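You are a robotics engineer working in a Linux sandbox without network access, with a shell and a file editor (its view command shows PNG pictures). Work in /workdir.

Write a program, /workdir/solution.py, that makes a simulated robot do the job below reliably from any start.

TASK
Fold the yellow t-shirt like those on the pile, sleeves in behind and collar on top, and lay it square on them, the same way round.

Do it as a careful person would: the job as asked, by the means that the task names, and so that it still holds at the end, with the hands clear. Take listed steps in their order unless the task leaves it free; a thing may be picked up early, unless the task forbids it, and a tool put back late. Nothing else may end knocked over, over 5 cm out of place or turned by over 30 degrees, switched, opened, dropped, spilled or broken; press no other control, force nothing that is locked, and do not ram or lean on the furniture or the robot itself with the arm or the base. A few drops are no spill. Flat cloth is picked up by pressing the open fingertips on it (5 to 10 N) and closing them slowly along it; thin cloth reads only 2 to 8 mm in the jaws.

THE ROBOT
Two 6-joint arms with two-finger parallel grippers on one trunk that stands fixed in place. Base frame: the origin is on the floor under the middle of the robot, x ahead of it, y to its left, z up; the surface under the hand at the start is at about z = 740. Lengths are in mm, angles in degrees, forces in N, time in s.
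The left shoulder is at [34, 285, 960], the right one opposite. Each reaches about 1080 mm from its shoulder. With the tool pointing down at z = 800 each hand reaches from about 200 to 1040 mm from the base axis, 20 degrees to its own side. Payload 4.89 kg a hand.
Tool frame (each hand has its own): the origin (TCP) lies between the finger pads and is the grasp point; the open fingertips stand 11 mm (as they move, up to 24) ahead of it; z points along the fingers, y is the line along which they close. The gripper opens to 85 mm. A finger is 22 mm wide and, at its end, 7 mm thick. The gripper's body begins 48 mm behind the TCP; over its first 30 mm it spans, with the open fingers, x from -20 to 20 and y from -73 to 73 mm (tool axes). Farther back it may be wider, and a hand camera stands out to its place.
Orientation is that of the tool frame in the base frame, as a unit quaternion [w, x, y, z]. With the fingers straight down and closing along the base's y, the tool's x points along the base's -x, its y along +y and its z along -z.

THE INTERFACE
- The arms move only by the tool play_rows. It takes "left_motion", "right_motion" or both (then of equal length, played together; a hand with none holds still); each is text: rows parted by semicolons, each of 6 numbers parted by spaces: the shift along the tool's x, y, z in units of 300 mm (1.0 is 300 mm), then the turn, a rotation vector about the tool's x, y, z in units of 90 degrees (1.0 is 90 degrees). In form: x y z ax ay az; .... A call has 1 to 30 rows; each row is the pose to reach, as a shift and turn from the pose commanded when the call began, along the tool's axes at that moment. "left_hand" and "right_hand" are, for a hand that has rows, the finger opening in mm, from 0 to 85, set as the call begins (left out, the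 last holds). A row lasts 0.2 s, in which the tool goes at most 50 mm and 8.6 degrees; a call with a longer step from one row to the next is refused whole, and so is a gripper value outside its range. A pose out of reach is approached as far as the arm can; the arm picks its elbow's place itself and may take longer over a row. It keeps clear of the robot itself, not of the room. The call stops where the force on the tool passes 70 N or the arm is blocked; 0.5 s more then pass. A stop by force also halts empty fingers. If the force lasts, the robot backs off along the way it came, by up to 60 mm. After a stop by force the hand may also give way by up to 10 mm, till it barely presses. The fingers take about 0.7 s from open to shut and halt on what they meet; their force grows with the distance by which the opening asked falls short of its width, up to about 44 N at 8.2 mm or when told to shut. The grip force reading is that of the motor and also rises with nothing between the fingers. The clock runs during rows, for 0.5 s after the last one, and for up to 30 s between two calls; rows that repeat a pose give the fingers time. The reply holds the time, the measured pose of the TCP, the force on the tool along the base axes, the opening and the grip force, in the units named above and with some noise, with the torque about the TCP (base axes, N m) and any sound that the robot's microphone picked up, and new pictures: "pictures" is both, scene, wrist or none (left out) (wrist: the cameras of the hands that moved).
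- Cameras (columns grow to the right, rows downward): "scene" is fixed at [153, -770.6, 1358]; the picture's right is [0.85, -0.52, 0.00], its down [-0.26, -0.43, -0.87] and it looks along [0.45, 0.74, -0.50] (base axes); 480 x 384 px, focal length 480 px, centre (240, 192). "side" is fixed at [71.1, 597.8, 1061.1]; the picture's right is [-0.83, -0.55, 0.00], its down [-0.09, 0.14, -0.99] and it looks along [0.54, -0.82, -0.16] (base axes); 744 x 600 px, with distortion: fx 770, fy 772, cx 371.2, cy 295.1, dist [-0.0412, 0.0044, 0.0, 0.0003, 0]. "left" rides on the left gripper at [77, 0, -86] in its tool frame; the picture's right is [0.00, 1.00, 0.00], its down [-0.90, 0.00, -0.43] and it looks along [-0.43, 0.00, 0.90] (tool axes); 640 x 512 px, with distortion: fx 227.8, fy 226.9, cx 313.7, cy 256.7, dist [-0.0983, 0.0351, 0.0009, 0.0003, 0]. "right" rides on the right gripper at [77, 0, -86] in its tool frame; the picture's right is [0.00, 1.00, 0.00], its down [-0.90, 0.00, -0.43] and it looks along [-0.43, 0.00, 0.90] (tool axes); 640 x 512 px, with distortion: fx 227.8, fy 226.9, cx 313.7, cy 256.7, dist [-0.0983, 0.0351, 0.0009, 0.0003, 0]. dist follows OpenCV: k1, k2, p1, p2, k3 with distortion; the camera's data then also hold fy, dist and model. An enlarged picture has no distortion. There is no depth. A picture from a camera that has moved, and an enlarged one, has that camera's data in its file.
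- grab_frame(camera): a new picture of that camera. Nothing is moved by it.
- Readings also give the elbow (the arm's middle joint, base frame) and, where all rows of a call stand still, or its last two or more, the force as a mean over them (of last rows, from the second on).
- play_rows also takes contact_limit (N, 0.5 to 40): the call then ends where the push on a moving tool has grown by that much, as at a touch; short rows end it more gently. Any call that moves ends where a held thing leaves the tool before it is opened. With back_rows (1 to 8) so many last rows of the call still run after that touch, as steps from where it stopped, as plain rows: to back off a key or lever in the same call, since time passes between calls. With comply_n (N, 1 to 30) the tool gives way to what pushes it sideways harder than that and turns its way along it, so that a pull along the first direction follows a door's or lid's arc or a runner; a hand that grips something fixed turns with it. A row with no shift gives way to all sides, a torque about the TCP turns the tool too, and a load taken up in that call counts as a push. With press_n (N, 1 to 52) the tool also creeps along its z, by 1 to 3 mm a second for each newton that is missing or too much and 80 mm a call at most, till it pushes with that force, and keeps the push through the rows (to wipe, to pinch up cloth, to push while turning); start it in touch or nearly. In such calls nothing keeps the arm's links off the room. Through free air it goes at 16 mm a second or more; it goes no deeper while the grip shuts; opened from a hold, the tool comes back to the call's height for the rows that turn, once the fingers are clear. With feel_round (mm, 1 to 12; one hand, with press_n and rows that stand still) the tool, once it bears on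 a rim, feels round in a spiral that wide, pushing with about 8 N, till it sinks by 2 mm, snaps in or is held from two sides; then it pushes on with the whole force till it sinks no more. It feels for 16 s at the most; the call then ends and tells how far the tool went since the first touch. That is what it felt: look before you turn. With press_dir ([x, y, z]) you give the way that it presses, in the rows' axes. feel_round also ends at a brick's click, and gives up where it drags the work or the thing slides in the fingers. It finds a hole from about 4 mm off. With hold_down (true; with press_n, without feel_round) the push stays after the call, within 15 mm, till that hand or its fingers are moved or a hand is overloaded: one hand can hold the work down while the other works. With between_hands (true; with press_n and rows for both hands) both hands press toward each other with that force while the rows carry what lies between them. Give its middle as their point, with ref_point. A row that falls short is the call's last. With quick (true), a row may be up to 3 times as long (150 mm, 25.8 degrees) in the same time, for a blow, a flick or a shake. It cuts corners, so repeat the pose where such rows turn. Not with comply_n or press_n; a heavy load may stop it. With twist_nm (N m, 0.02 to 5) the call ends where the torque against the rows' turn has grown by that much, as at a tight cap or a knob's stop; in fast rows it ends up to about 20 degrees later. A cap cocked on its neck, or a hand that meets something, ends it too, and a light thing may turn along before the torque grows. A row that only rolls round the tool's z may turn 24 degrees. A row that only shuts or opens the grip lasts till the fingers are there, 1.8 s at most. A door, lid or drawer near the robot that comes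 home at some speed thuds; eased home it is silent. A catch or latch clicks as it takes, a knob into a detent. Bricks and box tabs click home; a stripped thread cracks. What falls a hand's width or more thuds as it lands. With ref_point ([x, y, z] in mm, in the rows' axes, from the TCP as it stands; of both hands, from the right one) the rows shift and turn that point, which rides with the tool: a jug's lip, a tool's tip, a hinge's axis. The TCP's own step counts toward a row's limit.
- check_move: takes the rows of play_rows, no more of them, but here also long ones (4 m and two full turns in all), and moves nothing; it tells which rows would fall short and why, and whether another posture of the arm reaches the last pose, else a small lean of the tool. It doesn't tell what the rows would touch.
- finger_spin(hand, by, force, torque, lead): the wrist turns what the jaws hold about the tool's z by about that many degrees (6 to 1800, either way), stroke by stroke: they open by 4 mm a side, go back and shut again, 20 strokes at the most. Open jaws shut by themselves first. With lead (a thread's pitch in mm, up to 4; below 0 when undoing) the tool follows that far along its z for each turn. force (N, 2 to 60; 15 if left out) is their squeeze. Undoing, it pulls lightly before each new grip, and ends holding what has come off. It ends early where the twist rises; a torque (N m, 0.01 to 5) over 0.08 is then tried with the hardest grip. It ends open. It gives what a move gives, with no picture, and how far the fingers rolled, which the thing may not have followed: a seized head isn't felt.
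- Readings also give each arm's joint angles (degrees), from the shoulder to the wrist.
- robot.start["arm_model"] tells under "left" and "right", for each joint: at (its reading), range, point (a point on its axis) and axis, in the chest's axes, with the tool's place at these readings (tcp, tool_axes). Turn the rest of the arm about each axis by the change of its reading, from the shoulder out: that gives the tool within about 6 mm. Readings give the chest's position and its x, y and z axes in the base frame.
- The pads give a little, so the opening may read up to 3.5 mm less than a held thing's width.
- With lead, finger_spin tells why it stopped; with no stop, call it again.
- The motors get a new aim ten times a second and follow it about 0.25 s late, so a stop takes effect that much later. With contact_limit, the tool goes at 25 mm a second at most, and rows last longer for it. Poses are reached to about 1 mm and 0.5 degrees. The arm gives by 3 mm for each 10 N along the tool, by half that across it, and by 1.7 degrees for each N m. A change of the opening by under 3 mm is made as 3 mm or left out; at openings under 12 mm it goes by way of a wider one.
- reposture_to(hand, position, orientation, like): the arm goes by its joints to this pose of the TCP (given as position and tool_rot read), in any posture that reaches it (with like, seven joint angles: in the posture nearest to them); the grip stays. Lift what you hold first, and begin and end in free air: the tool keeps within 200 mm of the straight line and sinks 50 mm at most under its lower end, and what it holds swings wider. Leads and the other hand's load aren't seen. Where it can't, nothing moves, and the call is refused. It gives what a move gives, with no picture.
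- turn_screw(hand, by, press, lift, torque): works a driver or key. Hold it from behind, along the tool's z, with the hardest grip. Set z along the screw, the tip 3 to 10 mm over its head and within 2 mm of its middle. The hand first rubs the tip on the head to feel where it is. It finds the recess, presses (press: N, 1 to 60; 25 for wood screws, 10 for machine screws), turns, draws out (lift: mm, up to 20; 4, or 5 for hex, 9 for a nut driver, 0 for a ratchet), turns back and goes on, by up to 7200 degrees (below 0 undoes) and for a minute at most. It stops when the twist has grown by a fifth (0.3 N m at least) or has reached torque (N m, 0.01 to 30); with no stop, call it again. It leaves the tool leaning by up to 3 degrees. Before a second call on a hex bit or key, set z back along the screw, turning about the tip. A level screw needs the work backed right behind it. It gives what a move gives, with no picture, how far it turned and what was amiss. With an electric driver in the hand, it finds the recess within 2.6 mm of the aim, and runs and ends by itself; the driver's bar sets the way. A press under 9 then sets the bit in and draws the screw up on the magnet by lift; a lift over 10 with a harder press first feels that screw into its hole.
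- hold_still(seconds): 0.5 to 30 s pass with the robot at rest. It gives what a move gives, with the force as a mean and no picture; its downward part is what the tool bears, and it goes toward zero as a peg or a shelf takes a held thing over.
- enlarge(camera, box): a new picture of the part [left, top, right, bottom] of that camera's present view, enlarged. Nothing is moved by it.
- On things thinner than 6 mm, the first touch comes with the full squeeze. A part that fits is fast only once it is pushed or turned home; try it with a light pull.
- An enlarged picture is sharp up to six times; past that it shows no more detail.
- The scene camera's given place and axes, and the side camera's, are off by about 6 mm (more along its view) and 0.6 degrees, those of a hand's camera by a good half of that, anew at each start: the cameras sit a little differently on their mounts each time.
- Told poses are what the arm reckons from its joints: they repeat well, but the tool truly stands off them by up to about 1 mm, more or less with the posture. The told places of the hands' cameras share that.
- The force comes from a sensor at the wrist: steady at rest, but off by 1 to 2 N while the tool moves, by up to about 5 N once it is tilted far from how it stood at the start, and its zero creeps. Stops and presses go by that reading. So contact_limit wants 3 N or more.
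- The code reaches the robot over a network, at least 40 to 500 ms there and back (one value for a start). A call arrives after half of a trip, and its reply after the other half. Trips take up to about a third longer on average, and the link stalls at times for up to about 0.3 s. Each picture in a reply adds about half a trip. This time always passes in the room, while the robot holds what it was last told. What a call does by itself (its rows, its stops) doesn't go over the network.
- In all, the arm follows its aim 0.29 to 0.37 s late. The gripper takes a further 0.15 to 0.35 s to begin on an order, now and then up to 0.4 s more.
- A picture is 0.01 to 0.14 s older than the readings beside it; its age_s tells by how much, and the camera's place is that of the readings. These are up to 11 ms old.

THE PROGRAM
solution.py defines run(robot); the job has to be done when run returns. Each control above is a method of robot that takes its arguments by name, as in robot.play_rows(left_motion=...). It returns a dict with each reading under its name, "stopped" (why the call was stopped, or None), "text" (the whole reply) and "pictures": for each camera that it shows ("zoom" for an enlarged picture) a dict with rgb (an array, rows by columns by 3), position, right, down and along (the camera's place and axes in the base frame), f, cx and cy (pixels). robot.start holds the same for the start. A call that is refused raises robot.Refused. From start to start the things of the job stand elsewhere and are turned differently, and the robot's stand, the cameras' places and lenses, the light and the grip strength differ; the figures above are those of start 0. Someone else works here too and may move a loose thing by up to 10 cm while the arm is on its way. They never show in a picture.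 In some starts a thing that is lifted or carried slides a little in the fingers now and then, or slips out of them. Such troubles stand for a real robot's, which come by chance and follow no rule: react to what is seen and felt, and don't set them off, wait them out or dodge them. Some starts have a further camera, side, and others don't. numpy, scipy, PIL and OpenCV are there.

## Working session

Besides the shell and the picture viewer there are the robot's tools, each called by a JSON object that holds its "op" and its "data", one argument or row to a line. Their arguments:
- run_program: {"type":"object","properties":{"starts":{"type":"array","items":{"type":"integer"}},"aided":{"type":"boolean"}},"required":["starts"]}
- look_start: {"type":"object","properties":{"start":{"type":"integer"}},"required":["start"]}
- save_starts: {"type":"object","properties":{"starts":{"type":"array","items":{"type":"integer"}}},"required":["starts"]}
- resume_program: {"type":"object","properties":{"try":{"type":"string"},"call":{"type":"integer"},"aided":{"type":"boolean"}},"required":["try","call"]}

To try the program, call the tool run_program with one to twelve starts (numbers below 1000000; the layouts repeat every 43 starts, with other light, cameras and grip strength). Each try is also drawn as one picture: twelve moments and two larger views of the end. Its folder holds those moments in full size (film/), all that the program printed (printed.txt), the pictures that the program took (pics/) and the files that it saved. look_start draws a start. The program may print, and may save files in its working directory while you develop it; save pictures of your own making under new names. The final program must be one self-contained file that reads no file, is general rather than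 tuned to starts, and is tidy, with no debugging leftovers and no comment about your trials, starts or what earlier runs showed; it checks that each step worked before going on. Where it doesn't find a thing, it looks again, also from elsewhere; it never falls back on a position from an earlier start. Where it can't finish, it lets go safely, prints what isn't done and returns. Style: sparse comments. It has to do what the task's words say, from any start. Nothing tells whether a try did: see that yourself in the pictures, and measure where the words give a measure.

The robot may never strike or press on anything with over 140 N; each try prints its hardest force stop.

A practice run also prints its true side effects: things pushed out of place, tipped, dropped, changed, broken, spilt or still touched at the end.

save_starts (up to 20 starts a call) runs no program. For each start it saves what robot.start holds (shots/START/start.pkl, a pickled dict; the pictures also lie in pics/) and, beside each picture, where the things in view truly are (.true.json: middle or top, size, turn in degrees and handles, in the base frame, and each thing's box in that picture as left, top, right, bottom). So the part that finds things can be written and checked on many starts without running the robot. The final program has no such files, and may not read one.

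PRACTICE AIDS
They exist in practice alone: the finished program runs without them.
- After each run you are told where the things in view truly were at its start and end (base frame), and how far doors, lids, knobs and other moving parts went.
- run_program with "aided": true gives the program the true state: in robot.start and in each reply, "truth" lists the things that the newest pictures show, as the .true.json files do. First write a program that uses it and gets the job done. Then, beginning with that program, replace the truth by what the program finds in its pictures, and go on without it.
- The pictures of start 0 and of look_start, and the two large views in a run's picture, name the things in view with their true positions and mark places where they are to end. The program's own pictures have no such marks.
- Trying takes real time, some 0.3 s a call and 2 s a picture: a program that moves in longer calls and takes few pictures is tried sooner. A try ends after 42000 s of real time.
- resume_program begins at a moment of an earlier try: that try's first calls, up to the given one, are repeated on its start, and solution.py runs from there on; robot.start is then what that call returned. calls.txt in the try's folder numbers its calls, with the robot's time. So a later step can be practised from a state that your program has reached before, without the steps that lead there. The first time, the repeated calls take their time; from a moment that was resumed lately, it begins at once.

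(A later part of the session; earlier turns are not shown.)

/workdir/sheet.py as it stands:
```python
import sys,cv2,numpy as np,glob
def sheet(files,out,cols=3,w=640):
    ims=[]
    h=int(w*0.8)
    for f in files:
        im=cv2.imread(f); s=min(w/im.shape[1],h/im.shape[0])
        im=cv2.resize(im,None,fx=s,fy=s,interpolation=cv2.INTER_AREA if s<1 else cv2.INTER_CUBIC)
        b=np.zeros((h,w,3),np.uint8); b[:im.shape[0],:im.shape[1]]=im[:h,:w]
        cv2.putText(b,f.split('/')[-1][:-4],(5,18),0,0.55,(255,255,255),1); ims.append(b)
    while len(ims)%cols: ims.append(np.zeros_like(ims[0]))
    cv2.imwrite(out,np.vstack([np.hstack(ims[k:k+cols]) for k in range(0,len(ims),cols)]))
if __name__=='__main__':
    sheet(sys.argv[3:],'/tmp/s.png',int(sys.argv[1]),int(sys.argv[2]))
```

```bash
cd /workdir && for d in runs/010_*; do grep -E -A12 "^FAILED" $d/printed.txt | tail -4 | cut -c1-200; grep -E "^(VARIANT|OFFSET|END|SLIDE|   TRUE END)" $d/printed.txt | cut -c1-200; done; python3 sheet.py 6 320 $(for d in runs/010_*; do ls $d/d*_end.jpg; done)
```

```text
VARIANT 0 (12, 25, 15)
OFFSET [-2, -2] -1.9
END origin [ 259.3 -481.7] yaw -32.9 endyaw -1.1 L 237.1 W 193.6 endW 168.7 over 9.9 neck [237, 1] real 1558
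   TRUE END corners [[-120, -78], [90, -106], [92, 102], [-111, 85]] own [[85, 65], [78, -49], [41, 28], [42, -46]] [790, 786, 787, 796] neck [104, 3] top 815.0 0.3
SLIDE by [12, 10] 5.0
OFFSET [-1, 1] -1.0
END origin [ 261.8 -481.7] yaw -31.9 endyaw -0.9 L 235.6 W 191.3 endW 166.4 over 10.2 neck [236, 3] real 1665
   TRUE END corners [[-110, -86], [94, -100], [98, 101], [-110, 86]] own [[84, 67], [77, -50], [41, 28], [51, -36]] [788, 785, 787, 797] neck [108, 10] top 815.0 0.3
  File "solution.py", line 703, in play
    try: _play(self, rows, grip, **o)
         ~~~~~^^^^^^^^^^^^^^^^^^^^^^^
  File "solution.py", line 302, in play
VARIANT 10 (8, 0, 28)
VARIANT 11 (8, 0, 15)
OFFSET [-4, 1] 1.1
END origin [ 411.4 -470.8] yaw -16.1 endyaw -0.5 L 226.5 W 185.3 endW 166.4 over 6.8 neck [226, -3] real 1717
   TRUE END corners [[-110, -84], [94, -92], [89, 98], [-112, 80]] own [[83, 56], [81, -45], [22, 37], [30, -45]] [787, 787, 792, 796] neck [99, 8] top 814.0 0.28
SLIDE by [12, 10] 5.0
OFFSET [-1, 4] 1.4
END origin [ 414.2 -469. ] yaw -15.8 endyaw 1.1 L 227.1 W 182.9 endW 159.6 over 8.7 neck [227, -3] real 1812
   TRUE END corners [[-101, -90], [96, -88], [89, 102], [-111, 80]] own [[83, 58], [82, -45], [22, 38], [37, -42]] [787, 786, 793, 796] neck [102, 13] top 815.0 0.28
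VARIANT 15 (4, 25, 8)
OFFSET [6, -6] -3.8
END origin [ 438.1 -330.9] yaw -16.5 endyaw 1.1 L 223.6 W 185.4 endW 162.3 over 12.3 neck [224, -2] real 1769
   TRUE END corners [[-105, -77], [98, -109], [113, 80], [-97, 84]] own [[97, 54], [95, -48], [43, 23], [44, -48]] [788, 786, 793, 800] neck [111, -9] top 814.0 0.29
SLIDE by [12, 10] 5.0
OFFSET [9, -1] -3.2
END origin [ 443.3 -328.9] yaw -15.9 endyaw 2.8 L 219.4 W 179.8 endW 158.4 over 11.3 neck [219, 0] real 1845
   TRUE END corners [[-97, -80], [104, -100], [114, 88], [-96, 83]] own [[99, 57], [96, -46], [46, 26], [54, -41]] [788, 788, 793, 802] neck [116, -1] top 815.0 0.28
VARIANT 16 (8, 0, 15)
OFFSET [-9, 6] 3.7
END origin [ 239.9 -433.6] yaw 5.8 endyaw -2.9 L 230.3 W 188.8 endW 171.2 over 7.5 neck [230, 6] real 1781
   TRUE END corners [[-127, 84], [-119, -89], [88, -89], [80, 112]] own [[61, 54], [62, -26], [26, 40], [33, -35]] [788, 790, 798, 795] neck [94, 21] top 813.0 0.3
SLIDE by [9, -7] -3.745612483009566
OFFSET [-8, 4] 2.7
END origin [ 241.3 -434.2] yaw 4.7 endyaw -4.7 L 229.2 W 185.8 endW 168.0 over 7.8 neck [229, 2] real 1850
   TRUE END corners [[-123, 85], [-117, -88], [94, -88], [84, 106]] own [[64, 49], [63, -27], [30, 36], [33, -36]] [786, 789, 797, 795] neck [97, 15] top 815.0 0.29
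VARIANT 22 (8, 25, 15)
OFFSET [12, 2] 0.8
END origin [ 512.2 -323.2] yaw -1.2 endyaw 1.2 L 229.4 W 190.3 endW 171.3 over 7.2 neck [229, 9] real 1446
   TRUE END corners [[-99, -79], [114, -92], [109, 107], [-99, 86]] own [[97, 54], [93, -44], [53, 43], [63, -35]] [786, 786, 791, 798] neck [119, 8] top 816.0 0.29
SLIDE by [-12, -2] -0.8076890401185401
OFFSET [9, 2] 0.9
END origin [ 510.8 -323. ] yaw -1.1 endyaw 0.3 L 226.3 W 186.8 endW 168.5 over 8.6 neck [226, 3] real 1559
   TRUE END corners [[-101, -79], [113, -90], [104, 106], [-100, 86]] own [[97, 55], [93, -44], [52, 44], [61, -35]] [786, 786, 791, 798] neck [117, 9] top 815.0 0.29
VARIANT 23 (8, 0, 6)
OFFSET [-6, 5] 3.5
END origin [ 347.8 -391.1] yaw 27.9 endyaw -2.7 L 228.3 W 179.0 endW 165.4 over 6.7 neck [228, 3] real 1626
   TRUE END corners [[-119, 78], [-107, -86], [96, -78], [86, 101]] own [[73, 50], [84, -35], [10, 60], [29, -43]] [788, 794, 791, 797] neck [98, 12] top 812.0 0.27
SLIDE by [12, 10] 5.0
OFFSET [-4, 9] 3.5
END origin [ 349.4 -386.2] yaw 27.9 endyaw -1.4 L 225.4 W 179.8 endW 161.1 over 9.2 neck [225, 2] real 1746
   TRUE END corners [[-120, 79], [-106, -82], [99, -75], [86, 106]] own [[74, 51], [85, -34], [10, 60], [34, -42]] [787, 791, 790, 795] neck [100, 16] top 813.0 0.28
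VARIANT 26 (8, 25, 15)
OFFSET [-6, -1] -1.9
END origin [ 544.7 -395.9] yaw -27.3 endyaw 0.1 L 217.8 W 188.6 endW 167.9 over 6.2 neck [218, 1] real 1573
   TRUE END corners [[-116, -78], [87, -97], [93, 89], [-109, 84]] own [[61, 37], [58, -34], [30, 41], [38, -43]] [783, 783, 798, 810] neck [82, -1] top 818.0 0.27
SLIDE by [12, 10] 5.0
OFFSET [0, 5] 1.7
END origin [ 550.5 -399.7] yaw -23.7 endyaw 1.0 L 217.3 W 185.7 endW 164.9 over 8.4 neck [217, -6] real 1684
   TRUE END corners [[-101, -79], [98, -88], [91, 98], [-107, 81]] own [[63, 44], [65, -30], [35, 47], [49, -32]] [783, 783, 792, 809] neck [100, 9] top 817.0 0.26
VARIANT 28 (12, 25, 15)
OFFSET [-2, -3] -1.4
END origin [ 292.6 -459.1] yaw -1.5 endyaw -0.1 L 232.9 W 187.7 endW 171.4 over 7.2 neck [233, 4] real 1617
   TRUE END corners [[-112, 87], [-116, -78], [94, -103], [97, 96]] own [[72, 53], [71, -45], [32, 37], [45, -44]] [786, 786, 791, 799] neck [108, -4] top 815.0 0.3
SLIDE by [12, 10] 5.0
OFFSET [0, 1] -1.7
END origin [ 296.  -454.3] yaw -1.9 endyaw 1.9 L 231.1 W 185.6 endW 165.2 over 6.7 neck [231, -4] real 1740
   TRUE END corners [[-111, 87], [-107, -79], [98, -98], [104, 93]] own [[73, 54], [72, -44], [33, 38], [54, -37]] [786, 786, 790, 798] neck [113, 2] top 819.0 0.29
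VARIANT 4 (12, 0, 25)
OFFSET [-8, 3] -0.8
END origin [ 283.2 -548.3] yaw -6.9 endyaw 1.7 L 228.2 W 178.4 endW 162.7 over 4.7 neck [228, 0] real 1833
   TRUE END corners [[-115, -80], [91, -88], [91, 95], [-122, 82]] own [[66, 35], [61, -38], [17, 59], [29, -42]] [788, 794, 798, 800] neck [96, 4] top 812.0 0.27
SLIDE by [12, 10] 5.0
OFFSET [-4, 8] 2.0
END origin [ 286.2 -549.2] yaw -4.1 endyaw 1.0 L 230.3 W 177.8 endW 161.8 over 4.9 neck [230, -2] real 1905
   TRUE END corners [[-108, -80], [100, -76], [90, 105], [-121, 82]] own [[70, 42], [68, -32], [20, 64], [40, -35]] [787, 792, 795, 797] neck [102, 15] top 812.0 0.27
VARIANT 5 (12, 0, 15)
OFFSET [2, 0] -0.6
END origin [ 452.2 -474.4] yaw 17.5 endyaw 0.4 L 224.8 W 185.8 endW 169.0 over 7.7 neck [225, 3] real 1670
   TRUE END corners [[-108, 83], [-110, -80], [97, -96], [99, 95]] own [[87, 57], [79, -44], [39, 43], [38, -50]] [791, 794, 791, 801] neck [107, 4] top 815.0 0.28
SLIDE by [12, 10] 5.0
OFFSET [4, 4] 0.2
END origin [ 453.7 -471.3] yaw 18.3 endyaw 0.5 L 225.0 W 183.8 endW 165.1 over 7.3 neck [225, 4] real 1776
   TRUE END corners [[-107, 84], [-99, -87], [100, -89], [99, 101]] own [[89, 59], [81, -43], [40, 44], [44, -46]] [789, 792, 791, 799] neck [111, 10] top 817.0 0.28
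VARIANT 7 (4, 0, 15)
OFFSET [0, 8] 1.1
END origin [ 572.1 -486.8] yaw 25.0 endyaw 1.0 L 231.2 W 187.1 endW 176.3 over 3.9 neck [231, -4] real 1619
   TRUE END corners [[-111, 87], [-107, -85], [108, -78], [91, 106]] own [[79, 43], [86, -41], [37, 47], [34, -31]] [792, 787, 800, 798] neck [103, 19] top 814.0 0.29
SLIDE by [12, 10] 5.0
OFFSET [3, 10] 0.2
END origin [ 573.6 -482. ] yaw 24.1 endyaw 2.5 L 230.0 W 192.6 endW 178.7 over 3.6 neck [230, 2] real 1754
   TRUE END corners [[-108, 88], [-96, -83], [113, -70], [99, 106]] own [[80, 46], [86, -40], [40, 53], [45, -19]] [789, 785, 797, 794] neck [107, 30] top 818.0 0.29ls: cannot access 'runs/010_start10/d*_end.jpg': No such file or directory
```

View /tmp/s.png

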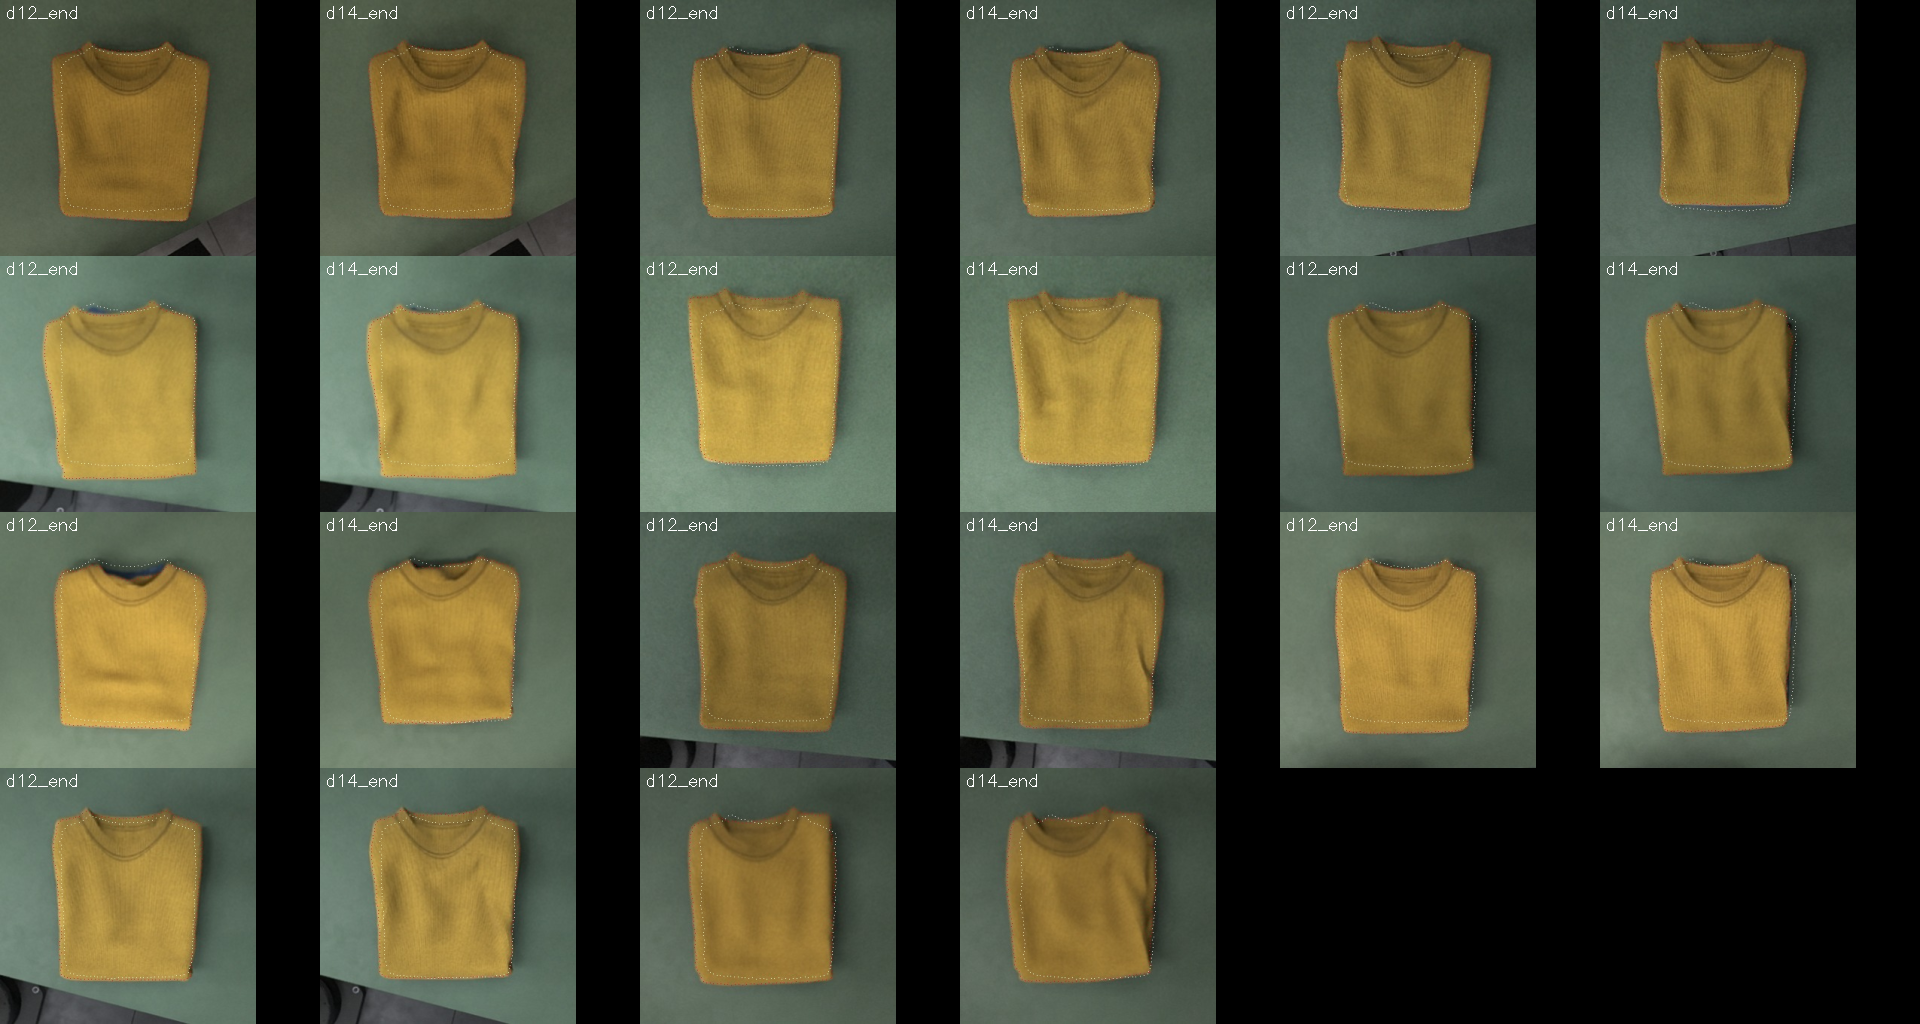

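```bash
cd /workdir && tail -32 runs/010_start10/printed.txt | cut -c1-260 | grep -v '^ *$' | grep -E "t=|Stopped"; for d in runs/010_*; do grep -E "^(VARIANT|SEEN|END)" $d/printed.txt | head -7 | sed -E 's/origin \[[^]]*\] yaw [-0-9.]+ //; s/ real.*//' | awk 'NR==1||NR>3' | tr '\n' '|'; echo; done; cat runs/010_start22/printed.txt | cut -c1-200 | sed -n '10,80p'
```

```text
  turn_round/slide t=110.0  | l p=[550, 173, 1000] F=[0, 0, 0] o=85.1 g=0.1 tilt=0 | r p=[567, -192, 734] F=[1, -1, 5] o=85.8 g=1.9 tilt=0
  turn_round/slide t=112.8  | l p=[550, 173, 1000] F=[0, 0, 0] o=85.1 g=0.1 tilt=0 | r p=[526, -176, 735] F=[1, 0, 5] o=85.1 g=1.2 tilt=0
  slide/shift t=114.1  | l p=[550, 173, 1000] F=[0, 0, 0] o=85.1 g=0.1 tilt=0 | r p=[526, -177, 812] F=[0, -1, 0] o=85.1 g=0.1 tilt=0
  look_from/travel t=118.1  | l p=[511, -44, 1020] F=[0, 0, 0] o=85.1 g=0.0 tilt=0 | r p=[600, -288, 1021] F=[0, 0, 0] o=85.1 g=0.1 tilt=0
  stack/pinch t=122.7  | l p=[596, -79, 761] F=[0, -1, 0] o=48.1 g=0.1 tilt=31 | r p=[650, -190, 756] F=[0, 0, 1] o=48.1 g=0.1 tilt=15
  stack/pinch t=124.7  | l p=[597, -86, 749] F=[-2, 1, 2] o=48.1 g=0.2 tilt=31 | r p=[648, -190, 746] F=[0, 1, 5] o=48.5 g=0.2 tilt=15
  stack/pinch t=126.8  | l p=[597, -88, 750] F=[-1, 0, 8] o=7.0 g=29.7 tilt=31 | r p=[647, -191, 749] F=[-2, -1, 9] o=7.8 g=29.4 tilt=15
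  new/carry t=130.4  | l p=[461, -142, 1002] F=[1, -4, -1] o=6.3 g=29.9 tilt=27 | r p=[517, -258, 1002] F=[-1, 2, -1] o=6.7 g=29.5 tilt=4
  new/carry t=134.6  | l p=[614, -505, 1005] F=[2, -5, -1] o=6.3 g=29.8 tilt=55 | r p=[659, -628, 1007] F=[-2, 4, 0] o=6.7 g=28.9 tilt=3
  new/carry t=138.8  | l p=[411, -577, 799] F=[2, -3, 3] o=6.3 g=30.0 tilt=42 | r p=[452, -702, 798] F=[0, 4, 2] o=6.7 g=29.5 tilt=3
  stack/release t=141.2  | l p=[410, -577, 799] F=[0, -2, 0] o=25.5 g=0.1 tilt=42 | r p=[453, -702, 798] F=[0, -1, 0] o=24.8 g=0.1 tilt=3
  release/shift t=142.5  | l p=[386, -585, 808] F=[0, -1, -1] o=25.5 g=0.1 tilt=43 | r p=[428, -712, 810] F=[0, 0, -1] o=24.8 g=0.0 tilt=3
  look_down/travel t=143.3 stopped in row 1 (left hand): the arm was blocked (arm near the other arm); the commanded pose is now the measured one | l p=[386, -585, 808] F=[0, -1, 0] o=30.0 g=0.1 tilt=43 | r p=[428, -712, 810] F=[0, 0, -1] o=30.3 g=0.0 tilt=3
    raise Stopped(self.reply['stopped'])
<run_path>.Stopped: stopped in row 1 (left hand): the arm was blocked (arm near the other arm); the commanded pose is now the measured one
VARIANT 0 (12, 25, 15)|SEEN endyaw 0.0 L 441.0 W 174.2 endW 165.4 over 7.8 neck [441, 0]|SEEN endyaw -0.6 L 225.7 W 178.3 endW 172.3 over 4.3 neck [226, -3]|SEEN endyaw -1.4 L 227.2 W 181.1 endW 173.6 over 4.7 neck [227, 0]|END endyaw -1.1 L 237.1 W 193.6 endW 168.7 over 9.9 neck [237, 1]|
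VARIANT 10 (8, 0, 28)|SEEN endyaw 0.9 L 441.7 W 255.5 endW 252.3 over 90.7 neck [442, -35]|SEEN endyaw 1.2 L 439.9 W 177.1 endW 169.8 over 5.2 neck [440, 4]|SEEN endyaw 1.8 L 222.7 W 180.9 endW 171.9 over 5.4 neck [223, 1]|SEEN endyaw 2.4 L 225.3 W 183.6 endW 173.3 over 4.7 neck [225, 1]|
VARIANT 11 (8, 0, 15)|SEEN endyaw -0.5 L 439.3 W 172.1 endW 173.1 over 5.7 neck [439, 1]|SEEN endyaw 1.7 L 218.5 W 178.7 endW 170.2 over 4.2 neck [219, -2]|SEEN endyaw 0.8 L 221.6 W 179.6 endW 171.4 over 2.9 neck [222, -1]|END endyaw -0.5 L 226.5 W 185.3 endW 166.4 over 6.8 neck [226, -3]|
VARIANT 15 (4, 25, 8)|SEEN endyaw -0.6 L 439.8 W 170.8 endW 166.2 over 4.2 neck [440, 1]|SEEN endyaw 1.0 L 217.7 W 176.8 endW 166.9 over 3.1 neck [218, -1]|SEEN endyaw -0.7 L 220.6 W 179.4 endW 169.5 over 2.7 neck [221, -1]|END endyaw 1.1 L 223.6 W 185.4 endW 162.3 over 12.3 neck [224, -2]|
VARIANT 16 (8, 0, 15)|SEEN endyaw -1.0 L 438.2 W 174.5 endW 168.1 over 5.0 neck [438, -5]|SEEN endyaw 0.6 L 224.4 W 177.5 endW 169.1 over 4.9 neck [224, -6]|SEEN endyaw 1.0 L 223.7 W 181.0 endW 174.1 over 2.7 neck [224, -8]|END endyaw -2.9 L 230.3 W 188.8 endW 171.2 over 7.5 neck [230, 6]|
VARIANT 22 (8, 25, 15)|SEEN endyaw -0.2 L 441.0 W 170.0 endW 162.4 over 8.3 neck [441, 1]|SEEN endyaw 1.1 L 221.4 W 175.5 endW 168.4 over 6.0 neck [221, -3]|SEEN endyaw -0.0 L 223.1 W 178.3 endW 170.8 over 6.2 neck [223, 0]|END endyaw 1.2 L 229.4 W 190.3 endW 171.3 over 7.2 neck [229, 9]|
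VARIANT 23 (8, 0, 6)|SEEN endyaw 0.2 L 439.2 W 168.2 endW 167.5 over 4.0 neck [439, 1]|SEEN endyaw 2.5 L 218.8 W 171.3 endW 166.6 over 3.6 neck [219, 0]|SEEN endyaw 2.9 L 219.8 W 174.9 endW 169.2 over 3.6 neck [220, 0]|END endyaw -2.7 L 228.3 W 179.0 endW 165.4 over 6.7 neck [228, 3]|
VARIANT 26 (8, 25, 15)|SEEN endyaw 0.3 L 441.5 W 171.4 endW 163.2 over 7.3 neck [441, 3]|SEEN endyaw 0.0 L 215.5 W 177.6 endW 168.0 over 3.4 neck [216, -1]|SEEN endyaw 0.1 L 218.3 W 180.1 endW 169.8 over 3.5 neck [218, 0]|END endyaw 0.1 L 217.8 W 188.6 endW 167.9 over 6.2 neck [218, 1]|
VARIANT 28 (12, 25, 15)|SEEN endyaw -0.9 L 437.6 W 174.8 endW 173.9 over 9.4 neck [438, 0]|SEEN endyaw -0.1 L 226.4 W 180.8 endW 173.4 over 2.9 neck [226, -1]|SEEN endyaw -0.5 L 226.9 W 180.8 endW 174.1 over 3.8 neck [227, -1]|END endyaw -0.1 L 232.9 W 187.7 endW 171.4 over 7.2 neck [233, 4]|
VARIANT 4 (12, 0, 25)|SEEN endyaw 0.9 L 439.1 W 167.2 endW 157.5 over 7.6 neck [439, 2]|SEEN endyaw 2.4 L 225.7 W 172.0 endW 164.0 over 3.4 neck [226, -2]|SEEN endyaw 0.7 L 223.7 W 172.6 endW 165.5 over 3.4 neck [224, 0]|END endyaw 1.7 L 228.2 W 178.4 endW 162.7 over 4.7 neck [228, 0]|
VARIANT 5 (12, 0, 15)|SEEN endyaw 1.2 L 440.7 W 173.1 endW 173.1 over 6.7 neck [441, -1]|SEEN endyaw -0.8 L 216.7 W 176.6 endW 169.9 over 3.4 neck [217, -1]|SEEN endyaw -2.0 L 217.2 W 178.5 endW 170.8 over 3.1 neck [217, 1]|END endyaw 0.4 L 224.8 W 185.8 endW 169.0 over 7.7 neck [225, 3]|
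VARIANT 7 (4, 0, 15)|SEEN endyaw 1.5 L 436.5 W 172.4 endW 164.2 over 6.2 neck [436, 4]|SEEN endyaw 2.4 L 219.6 W 178.4 endW 168.3 over 3.9 neck [220, 4]|SEEN endyaw 3.5 L 221.1 W 180.2 endW 171.1 over 4.6 neck [221, 2]|END endyaw 1.0 L 231.2 W 187.1 endW 176.3 over 3.9 neck [231, -4]|
  look_from/travel t=21.8  | l p=[632, 130, 1141] F=[0, 0, 0] o=85.2 g=0.0 tilt=0 | r p=[632, -130, 1140] F=[0, 0, 0] o=85.2 g=0.0 tilt=0
  look_down/travel t=24.2  | l p=[551, 274, 1080] F=[0, 0, 1] o=85.2 g=0.0 tilt=0 | r p=[662, -127, 1079] F=[-1, 0, 1] o=85.2 g=0.0 tilt=0
  look_down/travel t=26.5  | l p=[551, 72, 1020] F=[0, 0, 0] o=85.2 g=0.1 tilt=0 | r p=[662, -328, 1020] F=[0, -1, 1] o=85.2 g=0.1 tilt=0
PILE [ 615.1 -327.1] yaw -2.0 L 215.6 W 176.2 top 781.3 ERR [-1, 0] 1.0
  fold_side/pinch t=30.5  | l p=[493, -3, 745] F=[0, 0, 1] o=33.6 g=0.1 tilt=0 | r p=[810, 30, 745] F=[0, 0, 0] o=34.4 g=0.0 tilt=0
  fold_side/pinch t=32.5  | l p=[493, -3, 741] F=[-1, 0, 7] o=34.0 g=1.3 tilt=0 | r p=[811, 31, 742] F=[-1, 0, 8] o=34.4 g=0.4 tilt=0
  fold_side/pinch t=35.0  | l p=[494, -2, 742] F=[1, 0, 7] o=2.9 g=25.2 tilt=0 | r p=[811, 31, 743] F=[0, 1, 7] o=2.4 g=24.7 tilt=0
  fold_side/fold_over t=38.9  | l p=[453, 97, 749] F=[0, 0, 2] o=2.9 g=25.0 tilt=0 | r p=[720, 275, 749] F=[0, 0, 2] o=2.4 g=24.9 tilt=12
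  fold_over/release t=40.5  | l p=[453, 97, 749] F=[0, 0, 0] o=24.8 g=0.0 tilt=0 | r p=[719, 276, 749] F=[0, 1, 3] o=25.2 g=0.0 tilt=12
  release/shift t=42.4  | l p=[438, 138, 799] F=[0, 0, -1] o=24.8 g=0.1 tilt=0 | r p=[703, 317, 797] F=[0, 0, -1] o=25.2 g=0.1 tilt=18
  look_from/travel t=45.5  | l p=[600, 348, 1139] F=[0, 0, 0] o=85.2 g=0.0 tilt=0 | r p=[693, 105, 1140] F=[0, 0, -1] o=84.8 g=0.0 tilt=10
SEEN origin [398.6 159.5] yaw 20.1 endyaw 0.2 L 439.7 W 243.9 endW 243.3 over 89.6 neck [440, -38] real 282
   TRUE SEEN corners [[-2, 124], [0, -122], [420, -127], [343, 207]] own [[5, -51], [-2, 124], [343, 207], [342, 19]] [755, 742, 742, 754] neck [427, -41] top 759.0 0.77
  fold_side/pinch t=49.5  | l p=[641, 460, 747] F=[0, -1, 1] o=33.6 g=0.1 tilt=0 | r p=[384, 278, 747] F=[0, 1, 1] o=33.6 g=0.0 tilt=0
  fold_side/pinch t=51.3  | l p=[642, 460, 741] F=[-2, 0, 8] o=34.0 g=0.2 tilt=0 | r p=[385, 278, 741] F=[-2, -1, 8] o=34.0 g=0.9 tilt=0
  fold_side/pinch t=53.3  | l p=[642, 460, 742] F=[1, -2, 7] o=2.4 g=25.0 tilt=0 | r p=[385, 278, 742] F=[0, 0, 9] o=2.9 g=25.3 tilt=0
  fold_side/fold_over t=57.0  | l p=[731, 226, 753] F=[0, 0, 1] o=2.4 g=24.1 tilt=0 | r p=[420, 179, 749] F=[0, 0, 1] o=2.9 g=24.5 tilt=0
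  fold_over/release t=58.6  | l p=[732, 226, 753] F=[0, 0, 0] o=25.6 g=0.0 tilt=0 | r p=[420, 179, 749] F=[0, 0, 1] o=24.8 g=0.1 tilt=0
  release/shift t=60.5  | l p=[747, 184, 802] F=[0, 0, 0] o=25.6 g=0.1 tilt=0 | r p=[436, 137, 799] F=[0, 0, 0] o=24.8 g=0.0 tilt=0
  look_from/travel t=63.6  | l p=[591, 368, 1140] F=[0, 0, 0] o=85.2 g=0.0 tilt=0 | r p=[679, 124, 1140] F=[0, 0, 0] o=85.2 g=0.1 tilt=9
SEEN origin [403.7 134.6] yaw 19.9 endyaw -0.2 L 441.0 W 170.0 endW 162.4 over 8.3 neck [441, 1] real 497
   TRUE SEEN corners [[-1, 81], [0, -81], [421, -94], [424, 86]] own [[6, -11], [6, 16], [345, -44], [343, 55]] [755, 755, 757, 752] neck [429, -6] top 762.0 0.51
  fold_hem/pinch t=68.2  | l p=[387, 197, 751] F=[0, 0, 1] o=31.6 g=0.0 tilt=8 | r p=[434, 80, 749] F=[-1, 1, 0] o=32.4 g=0.0 tilt=8
  fold_hem/pinch t=70.0  | l p=[389, 197, 746] F=[0, 0, 1] o=31.6 g=0.2 tilt=8 | r p=[436, 80, 743] F=[0, 0, 10] o=32.9 g=0.7 tilt=8
  fold_hem/pinch t=72.4  | l p=[390, 197, 746] F=[-1, 1, 8] o=2.9 g=25.4 tilt=8 | r p=[437, 81, 744] F=[0, 0, 8] o=4.0 g=24.3 tilt=9
  fold_hem/fold_over t=76.9  | l p=[733, 324, 758] F=[1, 0, 3] o=2.4 g=24.4 tilt=25 | r p=[778, 199, 757] F=[0, 0, 2] o=4.0 g=24.5 tilt=15
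  fold_over/release t=78.4  | l p=[733, 324, 757] F=[1, 0, 1] o=24.4 g=0.0 tilt=25 | r p=[778, 199, 755] F=[0, 0, 1] o=24.8 g=0.0 tilt=15
  release/shift t=80.4  | l p=[776, 340, 807] F=[1, 1, 0] o=24.4 g=0.0 tilt=25 | r p=[820, 214, 806] F=[0, 0, -1] o=24.8 g=0.1 tilt=25
  look_from/travel t=84.5  | l p=[597, 343, 1140] F=[1, 0, 0] o=85.2 g=0.1 tilt=0 | r p=[685, 100, 1140] F=[0, -1, -1] o=85.2 g=0.1 tilt=8
  look_from/travel t=86.3  | l p=[692, 373, 1141] F=[0, 0, 0] o=85.2 g=0.1 tilt=0 | r p=[780, 130, 1140] F=[0, 0, 0] o=85.2 g=0.1 tilt=22
SEEN origin [608.  197.2] yaw 24.3 endyaw 1.1 L 221.4 W 175.5 endW 168.4 over 6.0 neck [221, -3] real 772
   TRUE SEEN corners [[2, 79], [0, -88], [197, -94], [203, 83]] own [[204, -15], [199, 20], [124, -45], [124, 53]] [745, 744, 755, 751] neck [206, -7] top 777.0 0.26
  slide/travel t=91.0  | l p=[710, 244, 830] F=[0, 0, 1] o=85.2 g=0.0 tilt=0 | r p=[551, -137, 1000] F=[0, 0, 0] o=85.2 g=0.0 tilt=0
  turn_round/slide t=92.5  | l p=[708, 242, 742] F=[0, 0, 1] o=85.2 g=0.5 tilt=0 | r p=[551, -137, 1000] F=[0, 0, 1] o=85.2 g=0.0 tilt=0
  turn_round/slide t=94.1  | l p=[708, 243, 739] F=[0, 0, 2] o=85.2 g=0.8 tilt=0 | r p=[551, -137, 1000] F=[0, 0, 1] o=85.2 g=0.1 tilt=0
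  turn_round/slide t=96.8  | l p=[664, 229, 736] F=[0, 0, 4] o=85.2 g=0.8 tilt=0 | r p=[551, -137, 1000] F=[1, 0, 0] o=85.2 g=0.0 tilt=0
  turn_round/slide t=99.5  | l p=[617, 216, 735] F=[2, 0, 5] o=85.2 g=0.6 tilt=0 | r p=[551, -137, 1000] F=[1, 0, 0] o=85.2 g=0.0 tilt=0
  slide/shift t=100.7  | l p=[616, 216, 813] F=[0, 0, 0] o=85.2 g=0.1 tilt=0 | r p=[551, -137, 1000] F=[0, 1, 0] o=85.2 g=0.0 tilt=0
  look_from/travel t=104.4  | l p=[654, 345, 1020] F=[0, 0, 0] o=85.2 g=0.1 tilt=0 | r p=[644, 85, 1019] F=[-1, 0, 0] o=85.2 g=0.1 tilt=0
SEEN origin [728.8 202.1] yaw 172.3 endyaw -0.0 L 223.1 W 178.3 endW 170.8 over 6.2 neck [223, 0] real 975
   TRUE SEEN corners [[206, 85], [5, 79], [0, -87], [198, -95]] own [[208, -14], [202, 22], [128, -45], [127, 55]] [745, 744, 755, 751] neck [211, -7] top 777.0 0.26
  stack/pinch t=108.8  | l p=[732, 264, 758] F=[1, 1, 1] o=48.0 g=0.0 tilt=21 | r p=[716, 141, 757] F=[0, 0, 1] o=48.0 g=0.1 tilt=15
  stack/pinch t=110.7  | l p=[730, 263, 751] F=[1, 1, 1] o=48.0 g=0.0 tilt=21 | r p=[714, 142, 749] F=[1, 0, 1] o=48.0 g=0.1 tilt=15
  stack/pinch t=113.0  | l p=[729, 262, 752] F=[0, 1, 7] o=4.8 g=25.2 tilt=20 | r p=[714, 142, 751] F=[0, 0, 7] o=6.0 g=24.8 tilt=15
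  new/carry t=116.5  | l p=[584, 286, 1002] F=[0, 0, 0] o=4.8 g=24.4 tilt=14 | r p=[566, 160, 1000] F=[0, 1, -1] o=5.2 g=24.1 tilt=3
  new/carry t=121.7  | l p=[743, -268, 1004] F=[0, 1, 1] o=4.3 g=25.0 tilt=28 | r p=[743, -396, 1006] F=[-1, 2, -1] o=5.2 g=24.6 tilt=25
  new/carry t=125.9  | l p=[530, -260, 797] F=[1, 0, 3] o=4.3 g=24.8 tilt=29 | r p=[524, -390, 798] F=[0, 2, 0] o=5.2 g=24.7 tilt=25
  stack/release t=127.6  | l p=[529, -259, 797] F=[0, 1, 2] o=25.6 g=0.1 tilt=29 | r p=[524, -389, 798] F=[0, 0, 0] o=25.2 g=0.2 tilt=25
  release/shift t=129.3  | l p=[494, -258, 847] F=[0, 2, 1] o=25.6 g=0.1 tilt=29 | r p=[489, -389, 847] F=[-1, 0, -1] o=25.2 g=0.0 tilt=25
  look_down/travel t=133.5  | l p=[549, 72, 1032] F=[0, 0, 0] o=85.2 g=0.1 tilt=0 | r p=[666, -329, 1031] F=[0, 0, 0] o=85.2 g=0.0 tilt=0
OFFSET [12, 2] 0.8
END origin [ 512.2 -323.2] yaw -1.2 endyaw 1.2 L 229.4 W 190.3 endW 171.3 over 7.2 neck [229, 9] real 1446
   TRUE END corners [[-99, -79], [114, -92], [109, 107], [-99, 86]] own [[97, 54], [93, -44], [53, 43], [63, -35]] [786, 786, 791, 798] neck [119, 8] top 816.0 0.29
  oblique/travel t=137.8  | l p=[655, 13, 850] F=[1, 3, 3] o=85.2 g=0.0 tilt=50 | r p=[665, -329, 1030] F=[0, 0, 0] o=85.2 g=0.1 tilt=0
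SLIDE by [-12, -2] -0.8076890401185401
  slide/travel t=142.1  | l p=[550, 54, 1042] F=[0, 0, 0] o=85.2 g=0.0 tilt=0 | r p=[628, -326, 871] F=[0, 0, 1] o=85.2 g=0.1 tilt=0
  slide t=143.7  | l p=[550, 54, 1041] F=[0, 0, 0] o=85.2 g=0.0 tilt=0 | r p=[627, -326, 784] F=[0, 0, 1] o=85.2 g=0.0 tilt=0
  slide t=145.2  | l p=[550, 54, 1041] F=[0, 0, 0] o=85.2 g=0.2 tilt=0 | r p=[627, -326, 782] F=[0, 0, 1] o=85.2 g=0.0 tilt=0
  slide t=146.2  | l p=[550, 54, 1041] F=[0, 0, 0] o=85.2 g=0.1 tilt=0 | r p=[621, -326, 782] F=[0, 0, 1] o=85.2 g=0.1 tilt=0
  slide t=147.1  | l p=[550, 54, 1041] F=[0, 0, 0] o=85.2 g=0.0 tilt=0 | r p=[614, -327, 781] F=[1, 0, 0] o=85.2 g=0.1 tilt=0
  slide/shift t=148.2  | l p=[550, 54, 1041] F=[0, 0, 0] o=85.2 g=0.1 tilt=0 | r p=[615, -328, 861] F=[0, 0, 0] o=85.2 g=0.1 tilt=0
  look_down/travel t=149.8  | l p=[550, 74, 1031] F=[0, 0, 1] o=85.2 g=0.0 tilt=0 | r p=[664, -328, 1032] F=[0, 0, 0] o=85.2 g=0.0 tilt=0
OFFSET [9, 2] 0.9
END origin [ 510.8 -323. ] yaw -1.1 endyaw 0.3 L 226.3 W 186.8 endW 168.5 over 8.6 neck [226, 3] real 1559
   TRUE END corners [[-101, -79], [113, -90], [104, 106], [-100, 86]] own [[97, 55], [93, -44], [52, 44], [61, -35]] [786, 786, 791, 798] neck [117, 9] top 815.0 0.29
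                                                                                                                                                                                                        
```

```bash
cd /workdir && python3 sheet.py 7 275 $(for s in 22 0 4 7; do ls runs/010_start$s/d0[345]*.jpg runs/010_start$s/d0[679]*.jpg runs/010_start$s/d13*; done)
```

```text
(no output)
```

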